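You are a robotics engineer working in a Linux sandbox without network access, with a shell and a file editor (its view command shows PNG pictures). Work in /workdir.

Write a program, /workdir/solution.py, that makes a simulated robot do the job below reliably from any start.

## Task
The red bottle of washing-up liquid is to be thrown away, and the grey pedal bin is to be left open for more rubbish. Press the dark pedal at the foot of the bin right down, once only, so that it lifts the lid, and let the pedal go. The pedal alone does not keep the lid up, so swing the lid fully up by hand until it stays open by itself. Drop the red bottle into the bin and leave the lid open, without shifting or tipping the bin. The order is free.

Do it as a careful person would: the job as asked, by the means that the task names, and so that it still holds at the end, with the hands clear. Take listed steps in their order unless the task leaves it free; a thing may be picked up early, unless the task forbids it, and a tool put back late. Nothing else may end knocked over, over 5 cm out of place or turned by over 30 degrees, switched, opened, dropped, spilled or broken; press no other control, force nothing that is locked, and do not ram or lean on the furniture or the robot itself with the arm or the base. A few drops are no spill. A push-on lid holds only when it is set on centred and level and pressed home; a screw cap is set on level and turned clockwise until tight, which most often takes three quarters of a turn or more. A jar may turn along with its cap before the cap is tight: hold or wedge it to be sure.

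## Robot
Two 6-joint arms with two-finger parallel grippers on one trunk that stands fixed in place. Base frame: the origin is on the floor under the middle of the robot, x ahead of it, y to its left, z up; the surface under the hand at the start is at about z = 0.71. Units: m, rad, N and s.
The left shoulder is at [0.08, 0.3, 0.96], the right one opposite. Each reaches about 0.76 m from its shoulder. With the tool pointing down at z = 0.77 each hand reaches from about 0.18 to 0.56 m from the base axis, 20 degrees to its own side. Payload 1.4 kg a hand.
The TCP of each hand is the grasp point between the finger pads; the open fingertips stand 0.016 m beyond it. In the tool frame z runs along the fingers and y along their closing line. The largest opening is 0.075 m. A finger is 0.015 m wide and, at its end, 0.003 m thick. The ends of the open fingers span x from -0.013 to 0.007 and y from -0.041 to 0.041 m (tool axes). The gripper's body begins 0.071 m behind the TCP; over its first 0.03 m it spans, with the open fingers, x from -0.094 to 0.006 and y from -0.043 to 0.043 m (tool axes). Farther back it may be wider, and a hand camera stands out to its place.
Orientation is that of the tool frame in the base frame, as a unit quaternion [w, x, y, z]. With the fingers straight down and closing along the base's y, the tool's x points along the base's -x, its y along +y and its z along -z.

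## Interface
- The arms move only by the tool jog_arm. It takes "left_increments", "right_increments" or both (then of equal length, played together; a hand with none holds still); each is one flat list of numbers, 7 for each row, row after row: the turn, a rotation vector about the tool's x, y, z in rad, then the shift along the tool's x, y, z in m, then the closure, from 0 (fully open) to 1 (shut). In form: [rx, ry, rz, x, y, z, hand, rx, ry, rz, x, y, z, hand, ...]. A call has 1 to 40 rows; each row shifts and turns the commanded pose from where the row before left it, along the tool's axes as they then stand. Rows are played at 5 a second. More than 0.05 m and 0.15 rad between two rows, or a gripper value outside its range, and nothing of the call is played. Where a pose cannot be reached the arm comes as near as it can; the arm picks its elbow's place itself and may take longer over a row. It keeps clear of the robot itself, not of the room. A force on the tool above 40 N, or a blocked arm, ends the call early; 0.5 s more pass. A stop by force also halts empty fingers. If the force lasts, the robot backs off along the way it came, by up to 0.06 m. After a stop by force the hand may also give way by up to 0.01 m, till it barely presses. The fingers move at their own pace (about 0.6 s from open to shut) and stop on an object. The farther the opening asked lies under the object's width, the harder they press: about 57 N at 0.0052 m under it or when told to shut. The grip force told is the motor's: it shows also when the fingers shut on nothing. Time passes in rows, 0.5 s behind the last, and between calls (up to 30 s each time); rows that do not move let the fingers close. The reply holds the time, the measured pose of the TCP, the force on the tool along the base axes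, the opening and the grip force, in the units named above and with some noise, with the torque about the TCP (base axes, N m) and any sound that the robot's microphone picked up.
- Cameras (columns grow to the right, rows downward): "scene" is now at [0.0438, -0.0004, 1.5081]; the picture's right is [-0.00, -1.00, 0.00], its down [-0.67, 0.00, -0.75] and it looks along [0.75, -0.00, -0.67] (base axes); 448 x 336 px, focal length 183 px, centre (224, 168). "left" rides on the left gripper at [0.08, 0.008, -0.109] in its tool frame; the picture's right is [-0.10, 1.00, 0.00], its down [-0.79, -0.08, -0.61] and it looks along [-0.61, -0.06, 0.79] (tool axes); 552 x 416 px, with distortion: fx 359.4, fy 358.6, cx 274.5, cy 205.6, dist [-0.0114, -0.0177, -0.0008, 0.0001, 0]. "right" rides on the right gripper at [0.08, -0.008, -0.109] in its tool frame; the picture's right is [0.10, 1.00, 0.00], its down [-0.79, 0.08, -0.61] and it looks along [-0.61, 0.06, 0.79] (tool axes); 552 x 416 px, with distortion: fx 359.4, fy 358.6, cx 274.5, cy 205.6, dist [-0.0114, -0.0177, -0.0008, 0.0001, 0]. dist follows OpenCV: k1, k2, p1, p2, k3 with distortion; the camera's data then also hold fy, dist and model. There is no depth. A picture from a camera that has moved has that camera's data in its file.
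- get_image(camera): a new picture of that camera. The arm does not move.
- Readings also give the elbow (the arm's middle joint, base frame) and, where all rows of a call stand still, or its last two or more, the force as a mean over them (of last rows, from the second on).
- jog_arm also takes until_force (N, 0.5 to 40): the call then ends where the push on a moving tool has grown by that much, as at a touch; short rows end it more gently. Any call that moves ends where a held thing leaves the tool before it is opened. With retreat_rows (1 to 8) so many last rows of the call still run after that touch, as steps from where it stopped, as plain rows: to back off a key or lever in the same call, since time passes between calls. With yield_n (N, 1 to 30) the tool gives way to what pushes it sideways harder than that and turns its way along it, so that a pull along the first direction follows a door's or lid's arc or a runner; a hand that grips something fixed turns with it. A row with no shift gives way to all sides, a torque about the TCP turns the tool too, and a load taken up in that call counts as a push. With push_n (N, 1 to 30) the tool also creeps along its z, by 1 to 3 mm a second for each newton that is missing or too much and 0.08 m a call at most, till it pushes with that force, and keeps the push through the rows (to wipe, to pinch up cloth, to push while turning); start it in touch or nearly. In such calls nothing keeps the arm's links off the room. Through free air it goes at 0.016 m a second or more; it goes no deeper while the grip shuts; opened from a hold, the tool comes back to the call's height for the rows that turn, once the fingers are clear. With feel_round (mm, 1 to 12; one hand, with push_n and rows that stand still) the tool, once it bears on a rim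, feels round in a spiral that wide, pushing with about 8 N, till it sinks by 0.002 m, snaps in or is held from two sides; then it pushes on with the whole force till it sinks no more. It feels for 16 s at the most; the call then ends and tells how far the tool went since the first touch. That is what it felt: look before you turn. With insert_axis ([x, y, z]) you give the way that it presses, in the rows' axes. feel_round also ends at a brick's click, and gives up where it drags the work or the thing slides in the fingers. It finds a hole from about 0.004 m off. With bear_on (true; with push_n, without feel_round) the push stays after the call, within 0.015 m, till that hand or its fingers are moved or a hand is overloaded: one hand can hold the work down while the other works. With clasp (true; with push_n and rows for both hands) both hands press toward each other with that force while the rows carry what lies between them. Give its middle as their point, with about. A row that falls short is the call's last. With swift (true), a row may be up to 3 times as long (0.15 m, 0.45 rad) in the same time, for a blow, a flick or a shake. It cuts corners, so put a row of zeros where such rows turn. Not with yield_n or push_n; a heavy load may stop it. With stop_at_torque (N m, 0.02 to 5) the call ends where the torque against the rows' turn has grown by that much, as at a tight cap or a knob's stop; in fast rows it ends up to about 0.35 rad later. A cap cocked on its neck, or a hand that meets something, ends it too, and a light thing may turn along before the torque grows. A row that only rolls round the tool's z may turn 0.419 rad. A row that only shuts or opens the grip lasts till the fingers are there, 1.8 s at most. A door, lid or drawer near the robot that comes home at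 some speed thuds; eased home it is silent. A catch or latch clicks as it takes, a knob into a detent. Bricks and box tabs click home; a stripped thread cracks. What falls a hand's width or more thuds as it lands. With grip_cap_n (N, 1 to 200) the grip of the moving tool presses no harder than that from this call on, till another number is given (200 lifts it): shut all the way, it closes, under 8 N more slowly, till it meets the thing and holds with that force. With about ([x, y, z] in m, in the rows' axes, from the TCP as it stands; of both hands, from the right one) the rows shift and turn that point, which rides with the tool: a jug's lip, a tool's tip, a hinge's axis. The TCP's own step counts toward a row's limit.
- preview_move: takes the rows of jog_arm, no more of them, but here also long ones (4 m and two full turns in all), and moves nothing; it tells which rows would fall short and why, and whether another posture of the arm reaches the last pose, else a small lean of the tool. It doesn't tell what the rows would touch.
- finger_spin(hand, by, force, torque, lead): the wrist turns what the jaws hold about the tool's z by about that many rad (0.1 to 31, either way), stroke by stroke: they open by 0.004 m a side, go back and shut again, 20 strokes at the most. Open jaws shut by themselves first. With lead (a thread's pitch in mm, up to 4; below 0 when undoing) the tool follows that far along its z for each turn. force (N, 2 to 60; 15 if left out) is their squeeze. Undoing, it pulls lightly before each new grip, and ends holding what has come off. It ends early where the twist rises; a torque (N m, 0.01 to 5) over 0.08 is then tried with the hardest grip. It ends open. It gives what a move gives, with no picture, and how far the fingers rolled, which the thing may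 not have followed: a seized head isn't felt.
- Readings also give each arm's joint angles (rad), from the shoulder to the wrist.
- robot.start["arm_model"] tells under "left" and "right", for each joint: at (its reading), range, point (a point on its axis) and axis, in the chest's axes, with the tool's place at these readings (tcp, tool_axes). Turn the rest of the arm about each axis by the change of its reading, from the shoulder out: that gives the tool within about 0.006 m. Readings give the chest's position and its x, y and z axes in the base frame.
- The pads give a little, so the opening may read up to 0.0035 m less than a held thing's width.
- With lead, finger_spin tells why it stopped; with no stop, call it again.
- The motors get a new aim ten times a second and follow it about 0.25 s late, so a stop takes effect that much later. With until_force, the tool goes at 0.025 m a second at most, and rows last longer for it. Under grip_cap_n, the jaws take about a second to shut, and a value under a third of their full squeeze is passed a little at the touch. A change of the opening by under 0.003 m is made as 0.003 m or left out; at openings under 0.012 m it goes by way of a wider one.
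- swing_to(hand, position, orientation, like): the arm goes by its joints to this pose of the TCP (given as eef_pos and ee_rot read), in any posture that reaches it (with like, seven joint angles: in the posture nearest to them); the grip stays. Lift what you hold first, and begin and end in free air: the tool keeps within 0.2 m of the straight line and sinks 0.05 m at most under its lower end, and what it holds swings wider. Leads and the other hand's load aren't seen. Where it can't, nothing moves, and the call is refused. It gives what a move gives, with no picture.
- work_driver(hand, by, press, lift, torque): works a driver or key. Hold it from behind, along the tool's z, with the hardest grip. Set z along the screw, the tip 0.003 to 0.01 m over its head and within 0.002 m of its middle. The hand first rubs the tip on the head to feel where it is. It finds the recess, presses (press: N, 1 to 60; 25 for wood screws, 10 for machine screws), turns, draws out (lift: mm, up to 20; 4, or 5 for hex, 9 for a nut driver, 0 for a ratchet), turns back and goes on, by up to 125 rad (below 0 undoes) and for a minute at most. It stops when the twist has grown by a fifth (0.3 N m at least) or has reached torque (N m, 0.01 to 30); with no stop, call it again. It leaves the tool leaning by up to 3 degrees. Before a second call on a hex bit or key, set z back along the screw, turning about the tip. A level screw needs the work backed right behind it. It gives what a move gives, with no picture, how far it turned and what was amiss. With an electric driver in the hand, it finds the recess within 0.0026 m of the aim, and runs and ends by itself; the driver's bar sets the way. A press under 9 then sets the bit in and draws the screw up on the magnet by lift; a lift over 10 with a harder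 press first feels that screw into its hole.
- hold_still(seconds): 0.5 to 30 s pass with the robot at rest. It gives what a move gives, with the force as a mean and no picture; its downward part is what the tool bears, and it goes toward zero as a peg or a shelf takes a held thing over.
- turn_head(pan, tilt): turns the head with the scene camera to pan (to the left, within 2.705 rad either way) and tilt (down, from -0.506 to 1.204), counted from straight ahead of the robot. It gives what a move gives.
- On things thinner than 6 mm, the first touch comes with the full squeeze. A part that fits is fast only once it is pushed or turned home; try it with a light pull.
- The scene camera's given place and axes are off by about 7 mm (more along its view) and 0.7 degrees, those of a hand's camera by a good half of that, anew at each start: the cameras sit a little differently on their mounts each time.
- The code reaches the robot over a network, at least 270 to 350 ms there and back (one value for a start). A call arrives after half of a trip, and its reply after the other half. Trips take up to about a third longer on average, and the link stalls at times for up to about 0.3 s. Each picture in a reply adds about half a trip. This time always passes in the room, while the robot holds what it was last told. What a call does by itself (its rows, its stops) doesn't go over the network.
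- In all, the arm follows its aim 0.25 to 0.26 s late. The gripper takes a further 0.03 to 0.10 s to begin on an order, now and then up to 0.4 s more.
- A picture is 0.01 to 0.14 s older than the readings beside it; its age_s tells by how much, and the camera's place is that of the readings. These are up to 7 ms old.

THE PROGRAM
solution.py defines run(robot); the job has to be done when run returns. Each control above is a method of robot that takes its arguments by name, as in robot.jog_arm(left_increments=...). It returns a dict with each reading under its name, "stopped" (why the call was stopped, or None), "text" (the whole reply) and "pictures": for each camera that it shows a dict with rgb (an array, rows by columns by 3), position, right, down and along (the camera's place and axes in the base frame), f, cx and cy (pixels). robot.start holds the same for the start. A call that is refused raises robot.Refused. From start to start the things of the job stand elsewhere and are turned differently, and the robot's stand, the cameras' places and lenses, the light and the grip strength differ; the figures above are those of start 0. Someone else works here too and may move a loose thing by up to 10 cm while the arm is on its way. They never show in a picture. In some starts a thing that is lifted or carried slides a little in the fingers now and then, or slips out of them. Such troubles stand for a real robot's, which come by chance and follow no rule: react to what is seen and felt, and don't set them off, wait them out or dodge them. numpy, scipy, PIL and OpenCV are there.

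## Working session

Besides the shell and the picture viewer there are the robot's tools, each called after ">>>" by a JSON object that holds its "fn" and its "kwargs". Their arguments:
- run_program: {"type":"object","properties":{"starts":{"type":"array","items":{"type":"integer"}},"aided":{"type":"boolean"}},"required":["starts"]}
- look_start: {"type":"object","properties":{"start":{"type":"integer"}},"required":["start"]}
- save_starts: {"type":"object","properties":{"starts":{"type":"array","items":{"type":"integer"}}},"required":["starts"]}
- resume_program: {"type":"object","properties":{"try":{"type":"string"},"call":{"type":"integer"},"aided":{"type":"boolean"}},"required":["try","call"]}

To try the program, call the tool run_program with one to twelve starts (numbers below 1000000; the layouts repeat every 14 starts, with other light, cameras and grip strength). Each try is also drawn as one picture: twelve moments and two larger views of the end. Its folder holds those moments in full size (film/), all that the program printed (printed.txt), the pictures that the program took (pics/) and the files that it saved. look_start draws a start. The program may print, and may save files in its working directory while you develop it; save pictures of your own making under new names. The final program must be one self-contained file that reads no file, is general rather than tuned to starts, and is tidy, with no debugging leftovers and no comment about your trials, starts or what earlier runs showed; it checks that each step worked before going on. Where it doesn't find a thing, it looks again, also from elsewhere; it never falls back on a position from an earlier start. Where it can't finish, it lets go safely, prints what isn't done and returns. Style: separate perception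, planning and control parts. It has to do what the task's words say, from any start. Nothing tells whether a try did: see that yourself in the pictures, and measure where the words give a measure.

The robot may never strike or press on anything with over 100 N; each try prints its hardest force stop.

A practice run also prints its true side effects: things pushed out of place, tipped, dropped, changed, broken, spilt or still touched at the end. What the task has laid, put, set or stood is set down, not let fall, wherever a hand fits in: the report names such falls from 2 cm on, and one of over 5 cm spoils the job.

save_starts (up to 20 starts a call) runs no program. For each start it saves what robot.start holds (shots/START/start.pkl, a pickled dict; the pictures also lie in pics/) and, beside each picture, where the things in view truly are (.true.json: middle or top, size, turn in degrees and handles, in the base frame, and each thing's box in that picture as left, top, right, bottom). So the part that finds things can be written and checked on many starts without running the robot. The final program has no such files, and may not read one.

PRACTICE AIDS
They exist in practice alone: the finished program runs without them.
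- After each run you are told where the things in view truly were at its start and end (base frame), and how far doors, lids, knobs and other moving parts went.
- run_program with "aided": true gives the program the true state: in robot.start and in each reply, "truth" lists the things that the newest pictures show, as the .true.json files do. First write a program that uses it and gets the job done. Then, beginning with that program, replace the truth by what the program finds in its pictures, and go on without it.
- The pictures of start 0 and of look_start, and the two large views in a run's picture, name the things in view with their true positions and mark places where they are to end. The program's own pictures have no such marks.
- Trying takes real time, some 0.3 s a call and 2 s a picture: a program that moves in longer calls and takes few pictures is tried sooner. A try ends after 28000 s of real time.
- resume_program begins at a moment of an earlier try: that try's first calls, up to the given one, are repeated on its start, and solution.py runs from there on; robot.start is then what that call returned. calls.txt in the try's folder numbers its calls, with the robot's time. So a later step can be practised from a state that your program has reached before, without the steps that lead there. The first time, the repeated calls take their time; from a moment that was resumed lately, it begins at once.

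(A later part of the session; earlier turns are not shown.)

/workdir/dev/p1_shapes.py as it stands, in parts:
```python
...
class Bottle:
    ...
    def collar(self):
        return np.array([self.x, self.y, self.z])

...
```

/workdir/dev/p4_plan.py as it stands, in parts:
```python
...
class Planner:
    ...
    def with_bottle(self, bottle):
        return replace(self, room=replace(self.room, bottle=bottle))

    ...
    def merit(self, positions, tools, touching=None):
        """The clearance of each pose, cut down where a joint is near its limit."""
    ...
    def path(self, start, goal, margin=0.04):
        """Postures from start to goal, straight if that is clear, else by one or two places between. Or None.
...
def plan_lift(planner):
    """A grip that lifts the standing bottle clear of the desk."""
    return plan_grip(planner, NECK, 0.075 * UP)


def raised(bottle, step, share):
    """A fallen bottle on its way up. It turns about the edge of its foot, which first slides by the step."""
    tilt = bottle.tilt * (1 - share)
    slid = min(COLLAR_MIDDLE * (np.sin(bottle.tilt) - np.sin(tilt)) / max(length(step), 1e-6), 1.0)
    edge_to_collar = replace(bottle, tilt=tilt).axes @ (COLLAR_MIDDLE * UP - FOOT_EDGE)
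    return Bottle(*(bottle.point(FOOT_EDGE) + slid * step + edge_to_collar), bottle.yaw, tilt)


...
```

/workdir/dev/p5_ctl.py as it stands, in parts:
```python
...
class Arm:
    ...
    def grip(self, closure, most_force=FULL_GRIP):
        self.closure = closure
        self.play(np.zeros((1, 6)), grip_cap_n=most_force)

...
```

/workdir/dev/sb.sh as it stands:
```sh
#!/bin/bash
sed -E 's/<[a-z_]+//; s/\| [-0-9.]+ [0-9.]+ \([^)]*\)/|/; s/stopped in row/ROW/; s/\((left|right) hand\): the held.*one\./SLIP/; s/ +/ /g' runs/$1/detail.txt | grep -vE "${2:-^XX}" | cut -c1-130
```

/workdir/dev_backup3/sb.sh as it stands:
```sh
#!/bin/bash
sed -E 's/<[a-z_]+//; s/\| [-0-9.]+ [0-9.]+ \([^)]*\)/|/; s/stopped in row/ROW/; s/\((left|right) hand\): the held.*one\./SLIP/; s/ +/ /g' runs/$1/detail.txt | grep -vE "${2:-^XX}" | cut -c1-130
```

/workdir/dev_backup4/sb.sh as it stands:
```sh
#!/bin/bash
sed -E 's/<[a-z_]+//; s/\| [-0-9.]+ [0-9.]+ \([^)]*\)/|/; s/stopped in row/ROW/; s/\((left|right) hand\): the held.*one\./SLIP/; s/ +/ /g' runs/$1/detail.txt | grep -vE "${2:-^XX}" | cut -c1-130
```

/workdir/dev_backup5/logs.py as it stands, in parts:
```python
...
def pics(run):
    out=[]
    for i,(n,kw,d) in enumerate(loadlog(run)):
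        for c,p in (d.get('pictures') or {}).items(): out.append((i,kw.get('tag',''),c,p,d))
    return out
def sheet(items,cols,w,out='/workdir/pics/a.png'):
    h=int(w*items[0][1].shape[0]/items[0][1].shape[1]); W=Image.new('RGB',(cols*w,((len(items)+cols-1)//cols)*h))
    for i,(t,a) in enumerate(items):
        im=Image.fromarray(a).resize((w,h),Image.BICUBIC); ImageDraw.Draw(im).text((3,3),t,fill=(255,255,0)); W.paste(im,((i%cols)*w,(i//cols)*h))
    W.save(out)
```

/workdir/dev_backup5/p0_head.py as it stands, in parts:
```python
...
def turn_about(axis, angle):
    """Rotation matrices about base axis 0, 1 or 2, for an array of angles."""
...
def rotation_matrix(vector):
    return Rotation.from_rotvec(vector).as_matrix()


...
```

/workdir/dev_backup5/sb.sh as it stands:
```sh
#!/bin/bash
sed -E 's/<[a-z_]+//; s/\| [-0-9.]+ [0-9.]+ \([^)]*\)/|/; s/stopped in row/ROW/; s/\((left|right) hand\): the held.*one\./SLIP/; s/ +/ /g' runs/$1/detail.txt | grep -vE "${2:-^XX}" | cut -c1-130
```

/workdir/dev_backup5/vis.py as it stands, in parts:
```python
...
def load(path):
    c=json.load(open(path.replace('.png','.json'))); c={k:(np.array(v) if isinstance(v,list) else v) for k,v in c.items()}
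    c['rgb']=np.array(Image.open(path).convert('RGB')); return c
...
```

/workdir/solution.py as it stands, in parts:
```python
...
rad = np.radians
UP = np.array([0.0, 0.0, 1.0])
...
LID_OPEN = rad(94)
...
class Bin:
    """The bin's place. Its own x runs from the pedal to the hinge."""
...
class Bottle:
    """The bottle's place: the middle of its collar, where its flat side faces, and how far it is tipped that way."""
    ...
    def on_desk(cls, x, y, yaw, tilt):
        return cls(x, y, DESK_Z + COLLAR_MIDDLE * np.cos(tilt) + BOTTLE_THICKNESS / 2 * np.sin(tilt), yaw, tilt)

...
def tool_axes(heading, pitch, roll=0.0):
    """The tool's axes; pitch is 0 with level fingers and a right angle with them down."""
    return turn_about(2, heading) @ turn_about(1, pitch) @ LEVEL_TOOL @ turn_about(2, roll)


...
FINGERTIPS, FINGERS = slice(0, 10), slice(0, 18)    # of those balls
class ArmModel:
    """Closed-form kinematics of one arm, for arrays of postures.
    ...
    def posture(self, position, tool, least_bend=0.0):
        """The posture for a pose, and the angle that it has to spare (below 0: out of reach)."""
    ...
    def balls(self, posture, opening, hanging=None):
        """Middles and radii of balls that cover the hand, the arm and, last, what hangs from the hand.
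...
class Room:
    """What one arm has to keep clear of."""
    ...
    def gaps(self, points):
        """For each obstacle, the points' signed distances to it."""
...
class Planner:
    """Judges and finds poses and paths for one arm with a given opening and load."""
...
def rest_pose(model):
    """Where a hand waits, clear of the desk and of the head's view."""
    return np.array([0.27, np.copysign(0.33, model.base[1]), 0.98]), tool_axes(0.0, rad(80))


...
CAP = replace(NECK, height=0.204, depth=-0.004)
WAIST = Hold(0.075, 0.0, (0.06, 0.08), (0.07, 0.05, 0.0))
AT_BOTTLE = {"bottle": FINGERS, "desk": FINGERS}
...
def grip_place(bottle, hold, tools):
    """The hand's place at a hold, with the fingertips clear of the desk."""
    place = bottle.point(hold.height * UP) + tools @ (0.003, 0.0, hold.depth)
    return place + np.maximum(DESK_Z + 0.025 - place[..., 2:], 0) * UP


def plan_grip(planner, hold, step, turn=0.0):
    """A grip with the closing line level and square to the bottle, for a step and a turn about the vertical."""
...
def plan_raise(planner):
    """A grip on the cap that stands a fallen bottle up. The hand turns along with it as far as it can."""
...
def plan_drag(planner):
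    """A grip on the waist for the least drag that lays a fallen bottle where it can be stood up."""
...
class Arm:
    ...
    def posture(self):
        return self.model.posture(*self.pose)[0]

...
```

```bash
cd /workdir && dev/sb.sh 028_start60 | tail -n +62 | grep -vE "withdraw|travel" | head -130
```

```text
62 do l 129.5 382,155,983 miss 4,0,13 off -18,10,0 L0.0 F 1,0,-3 w 0 | ('342,191,735', 90) 
 63 bottle [ 0.249 0.223 0.735 165.86 89.226] 55 [0.75 0.77 0.73 0.84] [ 0. -0. -3.5 -0.3 0.4 -0. ]
 67 bottle [ 0.252 0.222 0.735 165.608 90.202] 54 [0.78 0.69 0.83 0.73] [ 0. -0. -3.7 -0.3 0.5 -0. ]
68 grip_bottle l 139.3 269,330,978 miss 1,0,2 off -17,3,12 L0.0 F -1,0,-1 w 75 | ('342,191,735', 90) 
 70 cap [ 0.249 0.217 0.735 166.672 90.172] 105 [0.71 0.83 0.69 0.55] [-4.5 2.1 14.8 2.4 0.6 2.6]
71 grip_bottle l 145.9 261,215,797 miss -1,-1,0 off -7,8,16 L0.0 F 0,0,2 w 75 | ('342,191,735', 90) 
 72 cap [ 0.242 0.225 0.735 166.317 90.952] 96 [0.7 0.85 0.66 0.22] [-1.6 1.1 7.7 4.7 2.6 2.3]
73 grip_bottle l 149.8 245,223,768 miss 1,1,1 off -12,15,10 L0.0 F 0,0,2 w 75 | ('342,191,735', 90) 
 74 cap [ 0.244 0.225 0.735 166.306 90.453] 99 [0.75 0.84 0.62 0.1 ] [0.5 0.5 5.7 4.6 3.2 2.1]
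75 grip_bottle l 153.6 242,226,739 miss -2,0,0 off -11,15,9 L0.0 F 0,-2,3 w 75 | ('342,191,735', 90) 
 76 cap [ 0.245 0.215 0.735 166.03 90.181] 91 [0.64 0.91 0.57 0. ] [2.2 2.5 6. 1.3 3.5 1.7]
77 grip_bottle l 157.0 238,217,739 miss 4,-1,1 off -10,5,9 L0.0 F -1,2,3 w 75 | ('342,191,735', 90) 
78 grip_bottle l 158.3 243,215,739 miss -1,1,0 off -10,5,9 L0.0 F -2,1,2 w 75 | ('342,191,735', 90) 
79 grip_bottle l 161.8 242,216,740 miss 0,0,0 off -10,5,9 L0.0 F 0,1,2 w 42 | ('342,191,735', 91) 
80 let_go l 163.1 242,216,740 miss 0,0,0 off -10,5,9 L0.0 F -1,0,1 w 75 | ('342,191,735', 90) 
81 let_go l 164.9 242,216,740 miss 0,0,0 off -10,5,9 L0.0 F -1,1,1 w 75 | ('342,191,735', 90) 
82 back_off l 169.0 260,211,893 miss 2,0,3 off -10,5,9 L0.0 F 0,-1,-1 w 75 | ('342,191,735', 90) 
 83 bottle [ 0.252 0.222 0.735 165.129 90.274] 49 [0.81 0.72 0.83 0.59] [ 0. -0. -3.7 -0.3 0.5 -0. ]
 86 bottle [ 0.253 0.222 0.735 165.124 89.967] 55 [0.78 0.68 0.84 0.73] [ 0. 0. -3.6 -0.3 0.5 -0. ]
87 grip_bottle l 178.0 271,331,980 miss -1,-1,0 off -14,2,4 L0.0 F 2,0,1 w 75 | ('342,191,735', 90) 
 89 cap [ 0.251 0.222 0.735 165.308 89.715] 103 [0.73 0.85 0.68 0.6 ] [ 2.9 2.4 13.7 2.9 1.8 1.8]
90 grip_bottle l 184.7 263,220,797 miss -1,-1,1 off -3,11,16 L0.0 F -2,2,2 w 75 | ('411,147,735', 90) 
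 91 cap [ 0.253 0.197 0.735 162.901 90.244] 26 [0.12 0.32 0.44 0.21] [ 3.4 9.6 13. 4. 4.3 1.8]
92 let_go l 187.9 263,220,797 miss -1,-1,1 off -3,11,16 L0.0 F -1,0,3 w 75 | ('411,147,735', 90) 
93 let_go l 189.8 263,220,797 miss -1,-1,1 off -3,11,16 L0.0 F 1,0,2 w 75 | ('411,147,735', 90) 
94 back_off l 193.1 281,215,910 miss 2,-1,4 off -3,11,16 L0.0 F -3,0,-2 w 75 | ('411,147,735', 90) 
 95 bottle [ 0.317 0.178 0.735 166.261 89.472] 51 [0.64 0.85 0.81 0.76] [ 0. 0. -3.5 -0.3 0.4 -0. ]
 98 bottle [ 0.317 0.178 0.735 166.566 89.547] 50 [0.67 0.81 0.77 0.81] [ 0. 0. -3.6 -0.3 0.5 -0. ]
99 grip_bottle l 201.8 270,329,980 miss 0,1,0 off -12,10,12 L0.0 F 2,-1,1 w 75 | ('411,147,735', 90) 
 101 cap [ 0.319 0.173 0.735 166.481 89.417] 92 [0.6 0.88 0.65 0.72] [-2. 5.2 11.1 1.5 2.2 2.5]
102 grip_bottle l 208.5 304,178,796 miss 5,-2,2 off -9,11,10 L0.0 F -2,1,0 w 75 | ('411,147,735', 90) 
 103 cap [ 0.316 0.168 0.735 166.585 89.498] 98 [0.66 0.96 0.63 0.48] [-1.6 7.6 7.6 -0.3 2.6 2.6]
104 grip_bottle l 212.0 311,168,769 miss -3,2,-1 off -10,7,7 L0.0 F -4,2,4 w 75 | ('411,147,735', 90) 
 105 cap [ 0.315 0.17 0.735 166.648 89.62 ] 110 [0.65 0.93 0.66 0.48] [-1.2 9.6 8.2 -0.6 3.1 2.7]
106 grip_bottle l 215.9 311,170,740 miss -1,2,-1 off -12,8,7 L0.0 F -2,2,2 w 75 | ('411,147,735', 90) 
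 107 cap [ 0.312 0.178 0.735 166.803 89.933] 105 [0.7 0.91 0.66 0.13] [-0. 9.5 9. 1.2 4.6 2.6]
108 grip_bottle l 219.3 304,179,735 miss 3,0,4 off -16,14,7 L0.0 F 2,-3,-1 w 75 | ('411,147,735', 90) 
109 grip_bottle l 220.6 305,181,735 miss 2,-2,4 off -16,14,7 L0.0 F 2,-2,-2 w 75 | ('411,147,735', 90) 
110 grip_bottle l 221.9 305,180,738 miss 2,-1,1 off -16,15,7 L0.0 F 0,-1,-2 w 75 | ('411,147,735', 90) 
111 grip_bottle l 226.0 306,181,740 miss 0,-2,-1 off -16,15,7 L0.0 F -1,0,0 w 31 | ('411,148,735', 90) 
112 raise_bottle l 227.3 306,180,740 miss 0,-1,-1 off -16,15,7 L-2.5 F 0,0,-2 w 31 | ('411,148,735', 90) 
113 raise_bottle l 232.4 373,163,869 miss 153,-36,45 off -17,15,5 L0.0 F -4,1,-4 w 30 | ('452,136,807', 43) 
114 raise_bottle l 237.6 511,130,898 miss 15,-3,16 off -17,15,5 L0.0 F -15,6,-8 w 30 | ('572,107,820', 26) 
115 let_go l 239.1 524,126,909 miss 2,1,5 off -17,15,3 L0.0 F 4,-1,0 w 75 | ('498,130,735', 90) 
116 let_go l 240.9 525,126,909 miss 2,1,5 off -17,15,3 L0.0 F 3,-2,0 w 75 | ('498,130,735', 90) 
117 back_off l 242.9 513,128,936 miss 2,0,11 off -17,15,4 L0.0 F 1,0,-2 w 75 | ('498,130,735', 90) 
 118 bottle [ 0.404 0.162 0.735 165.138 89.701] 42 [0.57 0.81 0.74 0.79] [ 0. -0. -3.6 -0.3 0.5 -0. ]
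 121 bottle [ 0.404 0.162 0.735 165.006 89.656] 43 [0.61 0.82 0.74 0.8 ] [ 0. 0. -3.6 -0.3 0.5 -0. ]
122 grip_bottle l 252.4 270,329,980 miss 0,1,0 off -20,10,5 L0.0 F 3,0,2 w 75 | ('498,130,735', 90) 
 124 cap [ 0.406 0.166 0.735 164.698 89.371] 92 [0.69 0.94 0.69 0.71] [-2.7 9.3 9.4 1.5 2.5 2.4]
125 grip_bottle l 259.0 377,172,793 miss 3,0,1 off -10,17,6 L0.0 F 2,-2,0 w 75 | ('498,130,735', 90) 
 126 cap [ 0.41 0.173 0.735 164.365 89.498] 100 [0.68 0.95 0.66 0.72] [-3.9 6.2 6.9 4. 1.5 2. ]
127 grip_bottle l 262.4 392,178,765 miss 2,0,1 off -8,22,3 L0.0 F -4,1,2 w 75 | ('498,130,735', 90) 
 128 cap [ 0.41 0.172 0.735 164.028 89.641] 103 [0.66 0.94 0.66 0.63] [-5.5 3.6 7.9 4.9 1.4 1.8]
129 grip_bottle l 266.3 404,175,738 miss 0,-1,-1 off -9,22,4 L0.0 F -3,0,2 w 75 | ('498,130,735', 90) 
 130 cap [ 0.41 0.172 0.735 164.031 89.553] 106 [0.52 0.94 0.73 0.5 ] [-7. 1.1 7.3 6. 0.7 1.8]
131 grip_bottle l 269.7 405,173,738 miss -1,0,0 off -8,23,4 L0.0 F -3,1,2 w 75 | ('498,130,735', 90) 
132 grip_bottle l 273.6 408,171,737 miss -4,2,0 off -9,23,3 L0.0 F -2,1,2 w 34 | ('498,130,735', 90) 
133 raise_bottle l 274.8 408,171,738 miss -4,2,0 off -9,23,3 L-2.5 F -2,-1,-1 w 34 | ('498,130,735', 90) 
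134 raise_bottle l 280.4 470,155,865 miss 151,-44,46 off -9,23,2 L0.0 F -4,1,-3 w 30 | ('539,116,808', 41) 
135 raise_bottle l 285.5 598,117,883 miss 22,-6,28 off -9,23,0 L0.0 F -12,4,-5 w 30 | ('657,77,818', 30) 
136 let_go l 286.9 615,111,897 miss 5,0,13 off -9,23,-1 L0.0 F 0,0,-1 w 75 | ('607,97,735', 90) 
137 let_go l 288.8 615,111,898 miss 5,0,13 off -9,23,-1 L0.0 F 1,0,-1 w 75 | ('607,97,735', 90) 
138 back_off l 292.9 569,123,1037 miss -2,0,4 off -9,23,-1 L0.0 F -1,1,-3 w 75 | ('607,97,735', 90) 
 139 bottle [ 0.517 0.136 0.735 160.92 89.709] 31 [0.58 0.72 0.7 0.62] [ 0. -0. -3.6 -0.3 0.5 -0. ]
 142 bottle [ 0.517 0.135 0.735 161.777 89.76 ] 32 [0.59 0.73 0.72 0.62] [ 0. 0. -3.6 -0.3 0.5 -0. ]
143 grip_bottle l 302.8 271,330,981 miss -1,0,-1 off -13,19,6 L0.0 F 3,0,1 w 75 | ('607,97,735', 90) 
 145 cap [ 0.519 0.14 0.735 160.172 89.652] 77 [0.71 0.86 0.69 0.77] [-9.5 0.9 3.4 1.8 1.7 3.6]
146 grip_bottle l 309.9 473,153,780 miss 2,2,3 off -11,13,-1 L0.0 F -4,2,2 w 75 | ('607,97,735', 90) 
 147 cap [ 0.519 0.139 0.735 160.605 89.825] 86 [0.67 0.89 0.69 0.74] [-10.2 -0.3 4.1 1.3 2.1 3.8]
148 grip_bottle l 313.4 493,148,759 miss 1,-1,0 off -13,11,-1 L0.0 F -5,2,2 w 75 | ('607,97,735', 90) 
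 149 cap [ 0.519 0.14 0.735 160.558 89.845] 92 [0.72 0.86 0.68 0.72] [-10.9 -1.6 5. 2.3 2. 4. ]
150 grip_bottle l 317.0 513,143,737 miss 0,-1,-1 off -13,13,-1 L0.0 F -4,1,2 w 75 | ('607,97,735', 90) 
 151 cap [ 0.519 0.14 0.735 160.883 89.77 ] 102 [0.63 0.86 0.65 0.88] [-11.7 -2.8 4.8 3.4 1.7 4. ]
152 grip_bottle l 320.2 515,142,737 miss -2,0,-1 off -13,15,-2 L0.0 F -2,1,1 w 75 | ('607,97,735', 90) 
153 grip_bottle l 324.2 515,141,736 miss -2,1,0 off -13,15,-2 L0.0 F 0,0,2 w 31 | ('607,97,735', 90) 
154 raise_bottle l 325.7 515,141,737 miss -2,1,-1 off -13,15,-2 L-2.5 F -3,0,-2 w 31 | ('607,97,735', 90) 
155 raise_bottle l 330.1 533,134,795 miss 193,-65,115 off -13,15,-3 L0.0 F -3,1,2 w 0 ROW 12 (left hand): the held thing left the 
156 raise_bottle l 332.0 533,134,795 miss 193,-66,115 off -13,15,-3 L0.0 F 0,0,0 w 0 | ('609,96,735', 90) 
157 let_go l 333.6 533,134,795 miss 0,0,0 off -13,15,-4 L0.0 F 0,0,0 w 75 | ('609,96,735', 90) 
158 let_go l 335.5 533,134,795 miss 0,0,0 off -13,15,-4 L0.0 F 0,-1,0 w 75 | ('609,96,735', 90) 
159 back_off l 339.4 479,153,924 miss 0,0,7 off -13,15,-3 L0.0 F 1,0,-2 w 75 | ('609,96,735', 90) 
 160 bottle [ 0.519 0.134 0.735 160.948 90.289] 26 [0.36 0.6 0.7 0.58] [ 0. -0. -3.7 -0.3 0.5 -0. ]
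 163 bottle [ 0.518 0.135 0.735 161.113 89.888] 30 [0.56 0.77 0.69 0.61] [ 0. -0. -3.7 -0.3 0.5 -0. ]
164 grip_bottle l 349.0 271,331,980 miss -1,-1,0 off -16,10,7 L0.0 F 0,0,0 w 75 | ('609,96,735', 90) 
 166 cap [ 0.519 0.138 0.735 160.582 89.692] 80 [0.71 0.9 0.68 0.78] [-12.1 -3.4 3.6 2.4 1.5 3.8]
167 grip_bottle l 356.1 472,149,780 miss 4,3,2 off -13,11,-2 L0.0 F -6,1,3 w 75 | ('609,96,735', 90) 
 168 cap [ 0.519 0.136 0.735 160.862 89.928] 84 [0.63 0.88 0.66 0.76] [-12.4 -3.8 4. 1.8 1.9 3.7]
169 grip_bottle l 359.7 492,145,759 miss 2,0,0 off -14,9,-1 L0.0 F -3,2,2 w 75 | ('609,96,735', 90) 
 170 cap [ 0.519 0.137 0.735 160.707 89.938] 93 [0.72 0.87 0.67 0.72] [-12.8 -4.6 4.6 2.9 1.6 3.7]
171 grip_bottle l 363.3 513,140,737 miss 0,-1,-1 off -14,11,-2 L0.0 F -4,1,2 w 75 | ('609,96,735', 90) 
 172 cap [ 0.52 0.138 0.735 161.032 89.919] 99 [0.6 0.86 0.65 0.89] [-13.5 -5.6 4.8 4.6 1.1 3.6]
173 grip_bottle l 366.6 516,140,736 miss -3,0,0 off -14,14,-2 L0.0 F 0,0,0 w 75 | ('609,96,735', 90) 
174 grip_bottle l 370.7 517,139,737 miss -4,1,-1 off -14,14,-2 L0.0 F -1,1,2 w 32 | ('609,97,735', 90) 
175 raise_bottle l 372.2 517,138,738 miss -4,3,-2 off -14,14,-2 L-2.5 F 0,1,0 w 32 | ('609,96,735', 90) 
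176 raise_bottle l 377.4 562,124,839 miss 165,-57,71 off -13,14,-4 L0.0 F -3,1,-5 w 30 | ('645,84,794', 53) 
177 raise_bottle l 381.8 710,71,922 miss 18,-4,-13 off -11,13,-10 L0.0 F 0,0,1 w 11 ROW 17 (left hand): the held thing left the to
178 raise_bottle l 383.7 709,72,922 miss 18,-5,-13 off -11,13,-10 L0.0 F 0,-1,0 w 0 | ('737,40,823', 2) 
179 let_go l 385.2 710,73,922 miss 0,-1,0 off -11,13,-10 L0.0 F -3,1,0 w 75 | ('737,38,823', 2) 
180 let_go l 387.1 710,73,922 miss 0,-1,0 off -11,13,-10 L0.0 F -2,2,0 w 75 | ('738,39,823', 2) 
181 back_off l 390.6 643,96,1025 miss -4,0,5 off -11,13,-10 L0.0 F 6,-1,1 w 75 | ('736,42,823', 1) 
 182 bottle [ 0.749 0.06 0.912 104.725 -1.186] 18 [0.44 0.41 0.62 0.56] [ 0. 0. -3.7 -0.3 0.5 -0. ]
 185 bottle [ 0.739 0.056 0.912 92.15 -1.602] 18 [0.42 0.47 0.6 0.58] [ 0. 0. -3.6 -0.3 0.5 -0. ]
186 grip_bottle l 401.2 273,330,980 miss -3,0,0 off -16,9,7 L0.0 F 3,1,1 w 75 | ('735,42,823', 0) 
 188 cap [ 0.736 0.053 0.912 117.15 -2.156] 64 [0.93 0.83 0.71] [-14.4 -1.5 -4.7 -0.5 2.9 5.2]
189 grip_bottle l 409.2 689,79,922 miss -1,2,-4 off -7,14,-12 L0.0 F -12,4,1 w 75 | ('735,42,823', 0) 
 190 cap [ 0.737 0.052 0.912 113.737 -1.732] 76 [0.89 0.81 0.74] [-13.8 0.2 -6.4 -0.9 3. 5.5]
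191 grip_bottle l 412.6 715,64,910 miss -1,1,0 off -6,15,-13 L0.0 F -14,5,1 w 75 | ('735,42,823', 0) 
 192 cap [ 0.737 0.052 0.912 116.542 -2.021] 97 [0.91 0.84 0.76] [-13.2 1.5 -11. -2.1 2.5 5.6]
193 grip_bottle l 416.0 739,50,904 miss 0,0,-2 off -5,16,-14 L0.0 F -14,5,1 w 75 | ('735,42,823', 0) 
 194 cap [ 0.737 0.051 0.912 119.818 -1.675] 109 [0.81 0.74 0.76] [-13. 3.2 -11.2 -2.5 2.8 5.8]
195 grip_bottle l 419.2 740,49,902 miss 0,0,0 off -5,18,-14 L0.0 F 3,0,1 w 75 | ('735,42,823', 0) 
196 grip_bottle l 421.2 740,49,901 miss 0,0,1 off -5,18,-14 L0.0 F 0,1,1 w 28 | ('734,41,823', 0) 
197 carry_bottle l 424.7 743,48,907 miss -3,1,-5 off -4,18,-15 L-6.2 F 16,-6,-8 w 28 | ('737,40,823', 1) 
198 carry_bottle l 428.6 740,49,994 miss 0,1,-17 off -4,17,-15 L-6.2 F -10,3,-7 w 28 | ('735,40,912', 1) 
 200 bin [ 0.543 -0.092 -0.485] 210 [0.9 0.78 0.81 0.81 0.6 ] [ 0. 0. -3.6 -0.3 0.5 -0. ]
201 bring_into_bin l 441.3 514,-66,1334 miss 5,-7,-22 off 3,14,-19 L-6.2 F 6,-4,2 w 28 | ('516,-77,1251', 10) 
202 bring_into_bin l 443.2 519,-73,1309 miss 1,0,3 off 2,15,-18 L-6.2 F 8,-6,4 w 28 | ('517,-80,1226', 6) 
203 bring_into_bin l 446.5 534,-86,1179 miss -7,7,3 off 0,17,-16 L-6.2 F 3,-2,-2 w 28 | ('519,-83,1098', 6) 
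204 let_go l 447.9 533,-85,1230 miss -6,6,-48 off 2,15,-18 L-6.2 F 3,-2,0 w 75 | ('521,-80,848', 4) thud
205 let_go l 449.8 533,-85,1230 miss -6,6,-48 off 2,15,-18 L-6.2 F 3,-3,1 w 75 | ('517,-80,847', 3) 
 bottle None
 bottle None
 210 lid [ 0.543 -0.092 -0.558 94.624] 209 [0.9 0.78 0.82 0.8 0.59] [ 0. 0.1 -3.6 -0.3 0.5 0. ]
```

```bash
cd /workdir && cat dev/logs.py dev/vis.py dev/mkr.sh
```

```text
import pickle,numpy as np
from PIL import Image, ImageDraw
def loadlog(run): return pickle.load(open(f'/workdir/runs/{run}/log.pkl','rb'))
def pics(run):
    out=[]
    for i,(n,kw,d) in enumerate(loadlog(run)):
        for c,p in (d.get('pictures') or {}).items(): out.append((i,kw.get('tag',''),c,p,d))
    return out
def sheet(items,cols,w,out='/workdir/pics/a.png'):
    h=int(w*items[0][1].shape[0]/items[0][1].shape[1]); W=Image.new('RGB',(cols*w,((len(items)+cols-1)//cols)*h))
    for i,(t,a) in enumerate(items):
        im=Image.fromarray(a).resize((w,h),Image.BICUBIC); ImageDraw.Draw(im).text((3,3),t,fill=(255,255,0)); W.paste(im,((i%cols)*w,(i//cols)*h))
    W.save(out)
import json, numpy as np, cv2
from PIL import Image
def load(path):
    c=json.load(open(path.replace('.png','.json'))); c={k:(np.array(v) if isinstance(v,list) else v) for k,v in c.items()}
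    c['rgb']=np.array(Image.open(path).convert('RGB')); return c
def proj(c,P):
    P=np.atleast_2d(P)-c['position']; z=P@c['along']; x=P@c['right']/z; y=P@c['down']/z
    if 'dist' in c:
        k1,k2,p1,p2,k3=c['dist']; r=x*x+y*y; s=1+k1*r+k2*r*r+k3*r**3
        x,y=x*s+2*p1*x*y+p2*(r+2*x*x), y*s+p1*(r+2*y*y)+2*p2*x*y
    return np.c_[c['cx']+c['f']*x,c['cy']+c.get('fy',c['f'])*y],z
#!/bin/bash
# dev build for resuming: mkr.sh <run> [extra file]
cd /workdir/dev
python3 - "$1" > /tmp/hex.py <<'EOP'
import sys,pickle
d=pickle.load(open(f'/workdir/runs/{sys.argv[1]}/log.pkl','rb'))[0][2]
print('START_HEX="%s"'%pickle.dumps({k:d[k] for k in('arm_model','chest position')},2).hex())
EOP
cat p[0-6]*.py dbg.py /tmp/hex.py r_bottle.py $2 > ../solution.py; python3 -m py_compile ../solution.py
```

```bash
cd /workdir && cat > /tmp/v.py <<'E'
import sys; sys.path.insert(0,'dev')
from logs import *
it=[(f'57 {i} {c}',p['rgb']) for i,t,c,p,d in pics('028_start57') if i in(71,74)]
it=[(t,np.array(Image.fromarray(a).resize((552,416)))) for t,a in it]
it+=[(f'60 {i} {c}',p['rgb']) for i,t,c,p,d in pics('028_start60') if i in(70,76,151,172)]
sheet(it,3,500)
E
python3 /tmp/v.py; dev/sb.sh 028_start56 | grep -E "raise|drag|grip_bottle" | tail -32
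```

```text
70 grip_bottle l 138.5 271,330,979 miss -1,0,1 off -13,8,-11 L0.0 F 2,0,0 w 75 | ('622,156,735', 90) 
73 grip_bottle l 145.9 595,208,801 miss -4,2,0 off 4,7,-9 L0.0 F -11,2,0 w 75 | ('622,156,735', 90) 
75 grip_bottle l 149.3 589,200,782 miss 3,0,0 off 2,5,-9 L0.0 F -7,2,0 w 75 | ('622,156,735', 90) 
77 grip_bottle l 153.4 600,183,738 miss -1,1,-3 off 0,3,-9 L0.0 F -3,1,2 w 75 | ('622,156,735', 90) 
78 grip_bottle l 155.1 601,184,737 miss -1,0,-2 off 0,3,-9 L0.0 F 0,1,2 w 71 | ('622,155,735', 90) 
79 drag_bottle l 158.7 541,222,737 miss -7,8,8 off 0,3,-9 L0.0 F 5,-2,-2 w 71 | ('563,188,735', 90) 
87 grip_bottle l 176.7 272,329,981 miss -2,1,-1 off -4,2,-8 L0.0 F 3,-1,1 w 75 | ('561,187,735', 90) 
90 grip_bottle l 183.9 532,229,809 miss -5,1,-4 off -2,8,-6 L0.0 F 0,0,2 w 75 | ('561,187,735', 90) 
92 grip_bottle l 187.3 530,226,782 miss 1,1,3 off 0,5,-7 L0.0 F 0,1,1 w 75 | ('561,187,735', 90) 
94 grip_bottle l 191.3 537,220,738 miss -4,1,-3 off 0,2,-6 L0.0 F -1,-1,2 w 75 | ('561,187,735', 90) 
95 grip_bottle l 192.5 533,221,733 miss 0,0,2 off 0,3,-6 L0.0 F 2,0,1 w 75 | ('561,187,735', 90) 
96 grip_bottle l 194.3 533,221,733 miss 0,-1,2 off 0,3,-6 L0.0 F -2,1,2 w 71 | ('561,186,735', 90) 
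97 drag_bottle l 196.6 534,250,734 miss 2,10,11 off 0,2,-6 L0.0 F 4,-3,0 w 71 | ('560,211,735', 90) 
107 grip_bottle l 217.1 272,330,980 miss -2,0,0 off -1,2,-6 L0.0 F 2,1,1 w 75 | ('559,211,735', 90) 
110 grip_bottle l 224.9 594,155,794 miss -3,2,-2 off 2,0,-12 L0.0 F -1,2,0 w 75 | ('559,211,735', 90) 
112 grip_bottle l 228.6 599,149,763 miss 2,-1,2 off 3,0,-13 L0.0 F -8,3,0 w 75 | ('559,211,735', 90) 
114 grip_bottle l 232.4 612,131,739 miss -3,2,-2 off 3,-3,-12 L0.0 F -9,2,1 w 75 | ('559,211,735', 90) 
116 grip_bottle l 235.8 597,142,721 miss 9,1,17 off 4,-4,-16 L0.0 F 8,-3,-4 w 75 | ('559,211,735', 90) 
117 grip_bottle l 237.3 605,144,735 miss 0,-1,3 off 4,-4,-16 L0.0 F -2,0,-3 w 75 | ('559,211,735', 90) 
118 grip_bottle l 241.2 606,144,735 miss 0,-1,2 off 4,-4,-16 L0.0 F -1,-1,-1 w 32 | ('559,211,735', 90) 
119 raise_bottle l 242.7 606,144,739 miss -1,-1,-1 off 4,-5,-16 L-2.5 F 2,-1,-4 w 32 | ('559,211,737', 89) 
120 raise_bottle l 247.8 589,163,852 miss -78,117,57 off 8,-10,-11 L0.0 F 3,0,-4 w 31 | ('550,215,796', 52) 
121 raise_bottle l 252.9 510,274,909 miss 1,6,0 off 10,-13,-3 L0.0 F 0,-1,2 w 31 | ('506,281,825', 9) 
130 grip_bottle l 271.2 270,329,978 miss 0,1,2 off 2,1,-17 L0.0 F 1,1,-2 w 75 | ('489,289,822', 0) 
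133 grip_bottle l 278.0 438,286,921 miss 2,-2,1 off 15,2,-18 L0.0 F -2,0,-2 w 75 | ('489,289,822', 0) 
135 grip_bottle l 281.2 473,283,912 miss 0,2,0 off 14,0,-19 L0.0 F -3,-2,-1 w 75 | ('489,289,822', 0) 
137 grip_bottle l 284.4 502,285,902 miss 1,0,0 off 12,-1,-18 L0.0 F -4,-1,2 w 75 | ('489,289,822', 0) 
139 grip_bottle l 287.3 504,285,904 miss -1,0,-2 off 11,-3,-18 L0.0 F -3,1,-2 w 75 | ('489,289,822', 0) 
140 grip_bottle l 289.3 504,286,904 miss -2,0,-2 off 11,-3,-18 L0.0 F -2,0,0 w 29 | ('489,289,823', 0) 
```

View /workdir/pics/a.png

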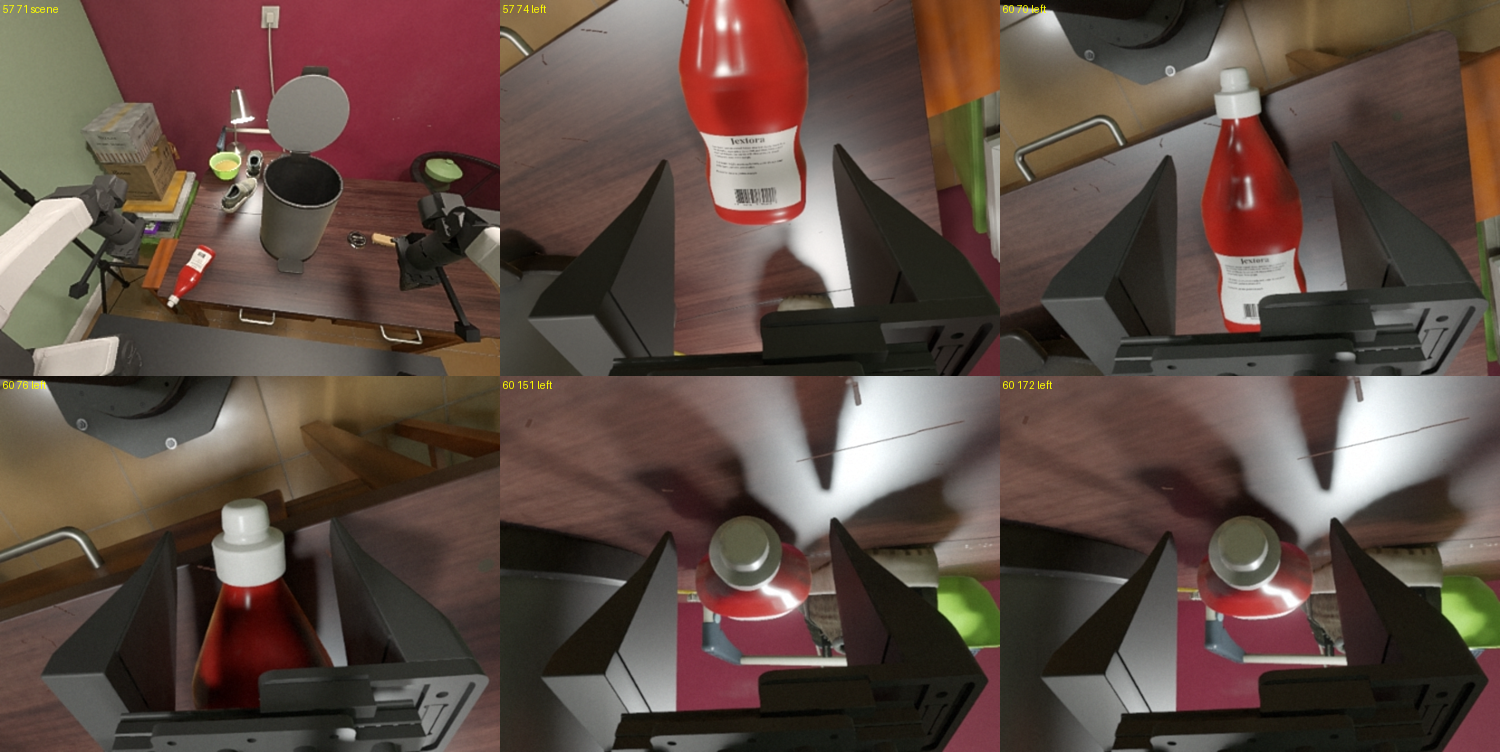

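```bash
cd /workdir && cat dev/t_fall.py; dev/sb.sh 028_start61 | tail -12
```

```text
import sys,pickle,os,json,time; sys.path.insert(0,'/workdir'); os.chdir('/tmp')
from solution import *
start=pickle.load(open('/workdir/runs/018_start57/log.pkl','rb'))[0][2]
M={s:ArmModel(start,s) for s in('left','right')}
rest={s:M[s].posture(*rest_pose(M[s]))[0] for s in M}
def planner(s,b,w,op=0.0,hang=None):
    o='left' if s=='right' else 'right'
    return Planner(M[s],Room(b,w,M[o].balls(rest[o],0.0)),op,hang)
def pit(T): return np.degrees(np.arctan2(-T[2,2],-T[2,0]))
for lay in map(int,sys.argv[1:]):
    T={t['name']:t for t in json.load(open(f'/workdir/shots/{lay}/pics/000_scene.true.json'))['things']}
    b=Bin(*T['pedal bin']['centre'][:2],rad(T['pedal bin']['yaw']+90),LID_OPEN); c=np.array([*T['washing-up liquid']['centre'][:2],0])
    row=[]; worst=0
    for a in range(0,360,30):
        d=turn_about(2,rad(a))[:,0]; col=c+0.22*d; w=Bottle.on_desk(col[0],col[1],rad(a),np.pi/2)
        com=(w.point(0.085*UP)-b.point(np.zeros(3)))@b.axes; B=bottle_balls(w); g=planner('left',b,w).room.gaps(B[:,:3])
        if com[0]<-0.29 or com[1]>0.44: row.append('off'); continue
        if (g['wall']-B[:,3]).min()<0 or (length((B[:,:3]-b.point(np.zeros(3)))[:,:2])<0.125).any(): row.append('bin'); continue
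        t=time.time(); r='..'
        for plan,least in((plan_raise,0.012),(plan_drag,0.006)):
            for s in('left','right'):
                if r=='..':
                    gr=plan(planner(s,b,w,0.075))
                    if gr.merit>least: r=(f"{s[0].upper()}{length(gr.step)*100:.0f}:{pit(gr.tool):.0f}>{pit(gr.last_tool):.0f}" if plan is plan_raise else f"d{length(gr.step)*100:.0f}/{np.degrees(rotation_vector(gr.last_tool@gr.tool.T)[2]):.0f}")
        worst=max(worst,time.time()-t); row.append(r)
    print(lay,' '.join(f'{x:>10}' for x in row),f'{worst:.0f}s',flush=True)
60 do l 123.6 494,43,981 miss 1,1,14 off 4,1,0 L0.0 F -4,2,-3 w 0 | ('417,52,735', 90) 
61 do l 126.5 494,43,982 miss 0,1,13 off 4,1,0 L0.0 F 0,1,-2 w 0 | ('417,52,735', 90) 
 62 bottle [ 0.336 0.022 0.735 198.643 89.257] 43 [0.69 0.81 0.76 0.82] [ 0. -0. 3. 0.5 -0.2 -0. ]
63 travel l 132.4 273,331,981 miss -3,-1,-1 off 3,2,-2 L0.0 F 5,0,2 w 0 | ('417,52,735', 90) 
64 withdraw l 133.5 272,330,980 miss -2,0,0 off 3,2,-2 L0.0 F 3,0,2 w 0 | ('417,52,735', 90) 
 66 bottle [ 0.336 0.022 0.735 198.717 89.283] 44 [0.69 0.82 0.77 0.81] [-0. -0. 3. 0.5 -0.2 -0. ]
 67 bottle [ 0.338 0.023 0.735 198.557 88.931] 40 [0.82 0.57 0.79 0.72] [ 0. -0. 3.1 0.5 -0.2 -0. ]
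68 travel l 139.4 272,330,980 miss -2,0,0 off 3,2,-2 L0.0 F 3,0,1 w 0 | ('417,52,735', 90) 
69 withdraw l 140.5 272,330,980 miss -2,0,0 off 3,2,-2 L0.0 F 3,0,1 w 0 | ('417,52,735', 90) 
 70 bottle [ 0.336 0.022 0.735 198.661 89.302] 44 [0.7 0.83 0.77 0.82] [ 0. -0. 3. 0.5 -0.2 -0. ]
71 travel r 143.6 270,-330,980 miss 0,0,0 off 0,0,0 L0.0 F -1,0,-2 w 0 | ('417,52,735', 90) 
72 withdraw r 144.6 270,-330,980 miss 0,0,0 off 0,0,0 L0.0 F -1,1,-1 w 0 | ('417,52,735', 90) 
```

```bash
cd /workdir && cat > dev/t_61.py <<'E'
import sys,pickle,os,json,time; sys.path.insert(0,'/workdir'); os.chdir('/tmp')
from solution import *
start=pickle.load(open('/workdir/runs/018_start57/log.pkl','rb'))[0][2]
M={s:ArmModel(start,s) for s in('left','right')}
rest={s:M[s].posture(*rest_pose(M[s]))[0] for s in M}
def planner(s,b,w,op=0.075,hang=None):
    o='left' if s=='right' else 'right'
    return Planner(M[s],Room(b,w,M[o].balls(rest[o],0.0)),op,hang)
b=Bin(0.55,-0.1,0,LID_OPEN); w=Bottle.on_desk(0.336,0.022,rad(198.6),np.pi/2)
for s in M:
    p=planner(s,b,w)
    for hold in (CAP,WAIST):
        print(s,hold.height,plan_grip(p,hold,0.03*UP).merit)
        for side in (0,np.pi):
            for pitch in range(40,111,10):
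                T=tool_axes(w.yaw+side,rad(pitch)); P=grip_place(w,hold,T); q,sp=M[s].posture(P,T)
                mid,r=M[s].balls(q,0.075); g={k:(v-r) for k,v in p.room.gaps(mid).items()}
                for k in AT_BOTTLE: g[k][FINGERS]=9
                k=min(g,key=lambda k:g[k].min())
                print('   ',round(side),pitch,round(sp,2),k,g[k].argmin(),g[k].min().round(3))
    t=time.time(); print(plan_raise(p).merit,plan_drag(p).merit,time.time()-t)
E
python3 dev/t_61.py | head -80
```

```text
left 0.204 0.035902255568948514
    0 40 -0.39 bottle 33 -0.034
    0 50 -0.26 wall 34 -0.023
    0 60 -0.14 wall 34 -0.014
    0 70 -0.03 wall 34 0.002
    0 80 0.06 wall 34 0.025
    0 90 0.13 pedal 7 0.034
    0 100 0.2 pedal 7 0.035
    0 110 0.27 pedal 7 0.037
    3 40 0.68 desk 33 0.007
    3 50 0.76 trunk 33 0.013
    3 60 0.83 trunk 33 0.021
    3 70 0.91 wall 34 0.034
    3 80 0.97 wall 34 0.008
    3 90 0.89 wall 34 -0.013
    3 100 0.74 wall 34 -0.027
    3 110 0.58 wall 34 -0.033
left 0.075 -0.013412089178501254
    0 40 -0.62 desk 33 0.009
    0 50 -0.46 wall 34 0.003
    0 60 -0.36 wall 34 -0.017
    0 70 -0.28 wall 34 -0.03
    0 80 -0.21 wall 34 -0.035
    0 90 -0.15 wall 34 -0.033
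    0 100 -0.1 wall 34 -0.022
    0 110 -0.07 wall 34 -0.007
    3 40 0.81 bottle 33 -0.024
    3 50 0.96 wall 34 -0.013
    3 60 1.12 wall 34 -0.027
    3 70 1.04 wall 34 -0.034
    3 80 0.83 wall 34 -0.032
    3 90 0.61 wall 34 -0.022
    3 100 0.33 wall 34 -0.007
    3 110 -0.27 wall 12 0.004
-0.005888768970008532 -0.013412089178501198 0.2365732192993164
right 0.204 0.029516435335673812
    0 40 -0.79 bottle 33 -0.035
    0 50 -0.72 bottle 33 -0.015
    0 60 -0.65 bottle 33 0.009
    0 70 -0.59 pedal 7 0.032
    0 80 -0.54 pedal 7 0.033
    0 90 -0.49 pedal 7 0.034
    0 100 -0.45 pedal 7 0.035
    0 110 -0.43 pedal 7 0.037
    3 40 0.72 desk 33 0.007
    3 50 0.77 trunk 33 0.013
    3 60 0.81 trunk 33 0.021
    3 70 0.86 trunk 33 0.034
    3 80 0.89 wall 16 0.025
    3 90 0.73 wall 16 0.018
    3 100 0.44 wall 16 0.013
    3 110 0.05 bottle 25 0.006
right 0.075 -0.004909019564598815
    0 40 -1.66 wall 35 -0.02
    0 50 -1.31 wall 35 -0.012
    0 60 -0.95 wall 11 -0.003
    0 70 -0.7 wall 11 -0.007
    0 80 -0.66 wall 11 -0.002
    0 90 -0.63 wall 11 0.0
    0 100 -0.61 wall 11 0.003
    0 110 -0.61 bottle 25 0.002
    3 40 0.91 bottle 33 -0.024
    3 50 0.94 wall 16 -0.005
    3 60 0.95 wall 16 -0.006
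    3 70 0.63 wall 16 -0.004
    3 80 -0.14 wall 12 -0.004
    3 90 -0.54 wall 14 -0.015
    3 100 -0.92 wall 24 -0.015
    3 110 -1.28 wall 24 -0.019
0.0023624619927650296 -0.004909019564598815 0.21347737312316895
```

```bash
cd /workdir && cat > dev/t_61b.py <<'E'
exec(open('/workdir/dev/t_61.py').read().split('for s in M:\n')[0])
for s in M:
    p=planner(s,b,w); grip=plan_grip(p,CAP,0.03*UP)
    turns, la = rad(np.arange(-30, 91, 10)), turn_about(2, w.yaw)
    for slide in np.arange(0.0, 0.2, 0.03):
        step=slide*la[:,0]; ms=[]
        for share in (0.25,0.5,0.75,1.0):
            r=raised(w,step,share); tools=rotation_matrix(-share*turns[:,None]*la[:,1])@grip.tool
            ms.append(p.with_bottle(r).merit(grip_place(r,CAP,tools),tools,AT_BOTTLE))
        print(s,round(slide,2),(np.min(ms,0)*1000).round().astype(int),round(plan_lift(p.with_bottle(r)).merit,3),r.collar.round(2))
E
python3 dev/t_61b.py
```

```text
left 0.0 [ -69  -61  -59  -61  -67  -75 -136 -195 -252 -303 -349 -389 -420] 0.034 [0.55 0.09 0.91]
left 0.03 [ -56  -49  -48  -51  -58  -67  -94 -151 -205 -256 -301 -339 -370] 0.035 [0.52 0.08 0.91]
left 0.06 [ -41  -36  -36  -40  -48  -57  -84 -108 -160 -209 -253 -291 -321] 0.035 [0.49 0.07 0.91]
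left 0.09 [ -25  -22  -23  -29  -37  -47  -61 -107 -129 -164 -206 -243 -272] 0.035 [0.46 0.06 0.91]
left 0.12 [  -7   -6   -9  -16  -25  -37  -51  -75 -129 -153 -179 -207 -236] 0.035 [0.43 0.06 0.91]
left 0.15 [  13   11    6   -2  -12  -25  -40  -57 -107 -152 -177 -205 -235] 0.035 [0.41 0.05 0.91]
left 0.18 [  35   30   23   13    1  -12  -28  -46  -67 -133 -175 -204 -234] 0.034 [0.38 0.04 0.91]
right 0.0 [  -5  -81 -163 -243 -320 -393 -460 -521 -574 -619 -655 -682 -698] 0.017 [0.55 0.09 0.91]
right 0.03 [  -4   -5 -111 -190 -266 -338 -405 -465 -518 -562 -598 -624 -641] 0.014 [0.52 0.08 0.91]
right 0.06 [  -5   -4  -59 -138 -213 -284 -350 -409 -461 -505 -541 -567 -583] 0.011 [0.49 0.07 0.91]
right 0.09 [  -5   -6   -4  -87 -161 -231 -295 -354 -405 -449 -484 -509 -526] 0.014 [0.46 0.06 0.91]
right 0.12 [   2   -3   -5   -6 -109 -178 -241 -299 -349 -392 -427 -452 -469] 0.021 [0.43 0.06 0.91]
right 0.15 [  15    7    1   -3  -59 -126 -188 -244 -294 -336 -370 -396 -412] 0.025 [0.41 0.05 0.91]
right 0.18 [  31   21   13    6    1  -75 -135 -190 -239 -280 -314 -339 -356] 0.035 [0.38 0.04 0.91]
```

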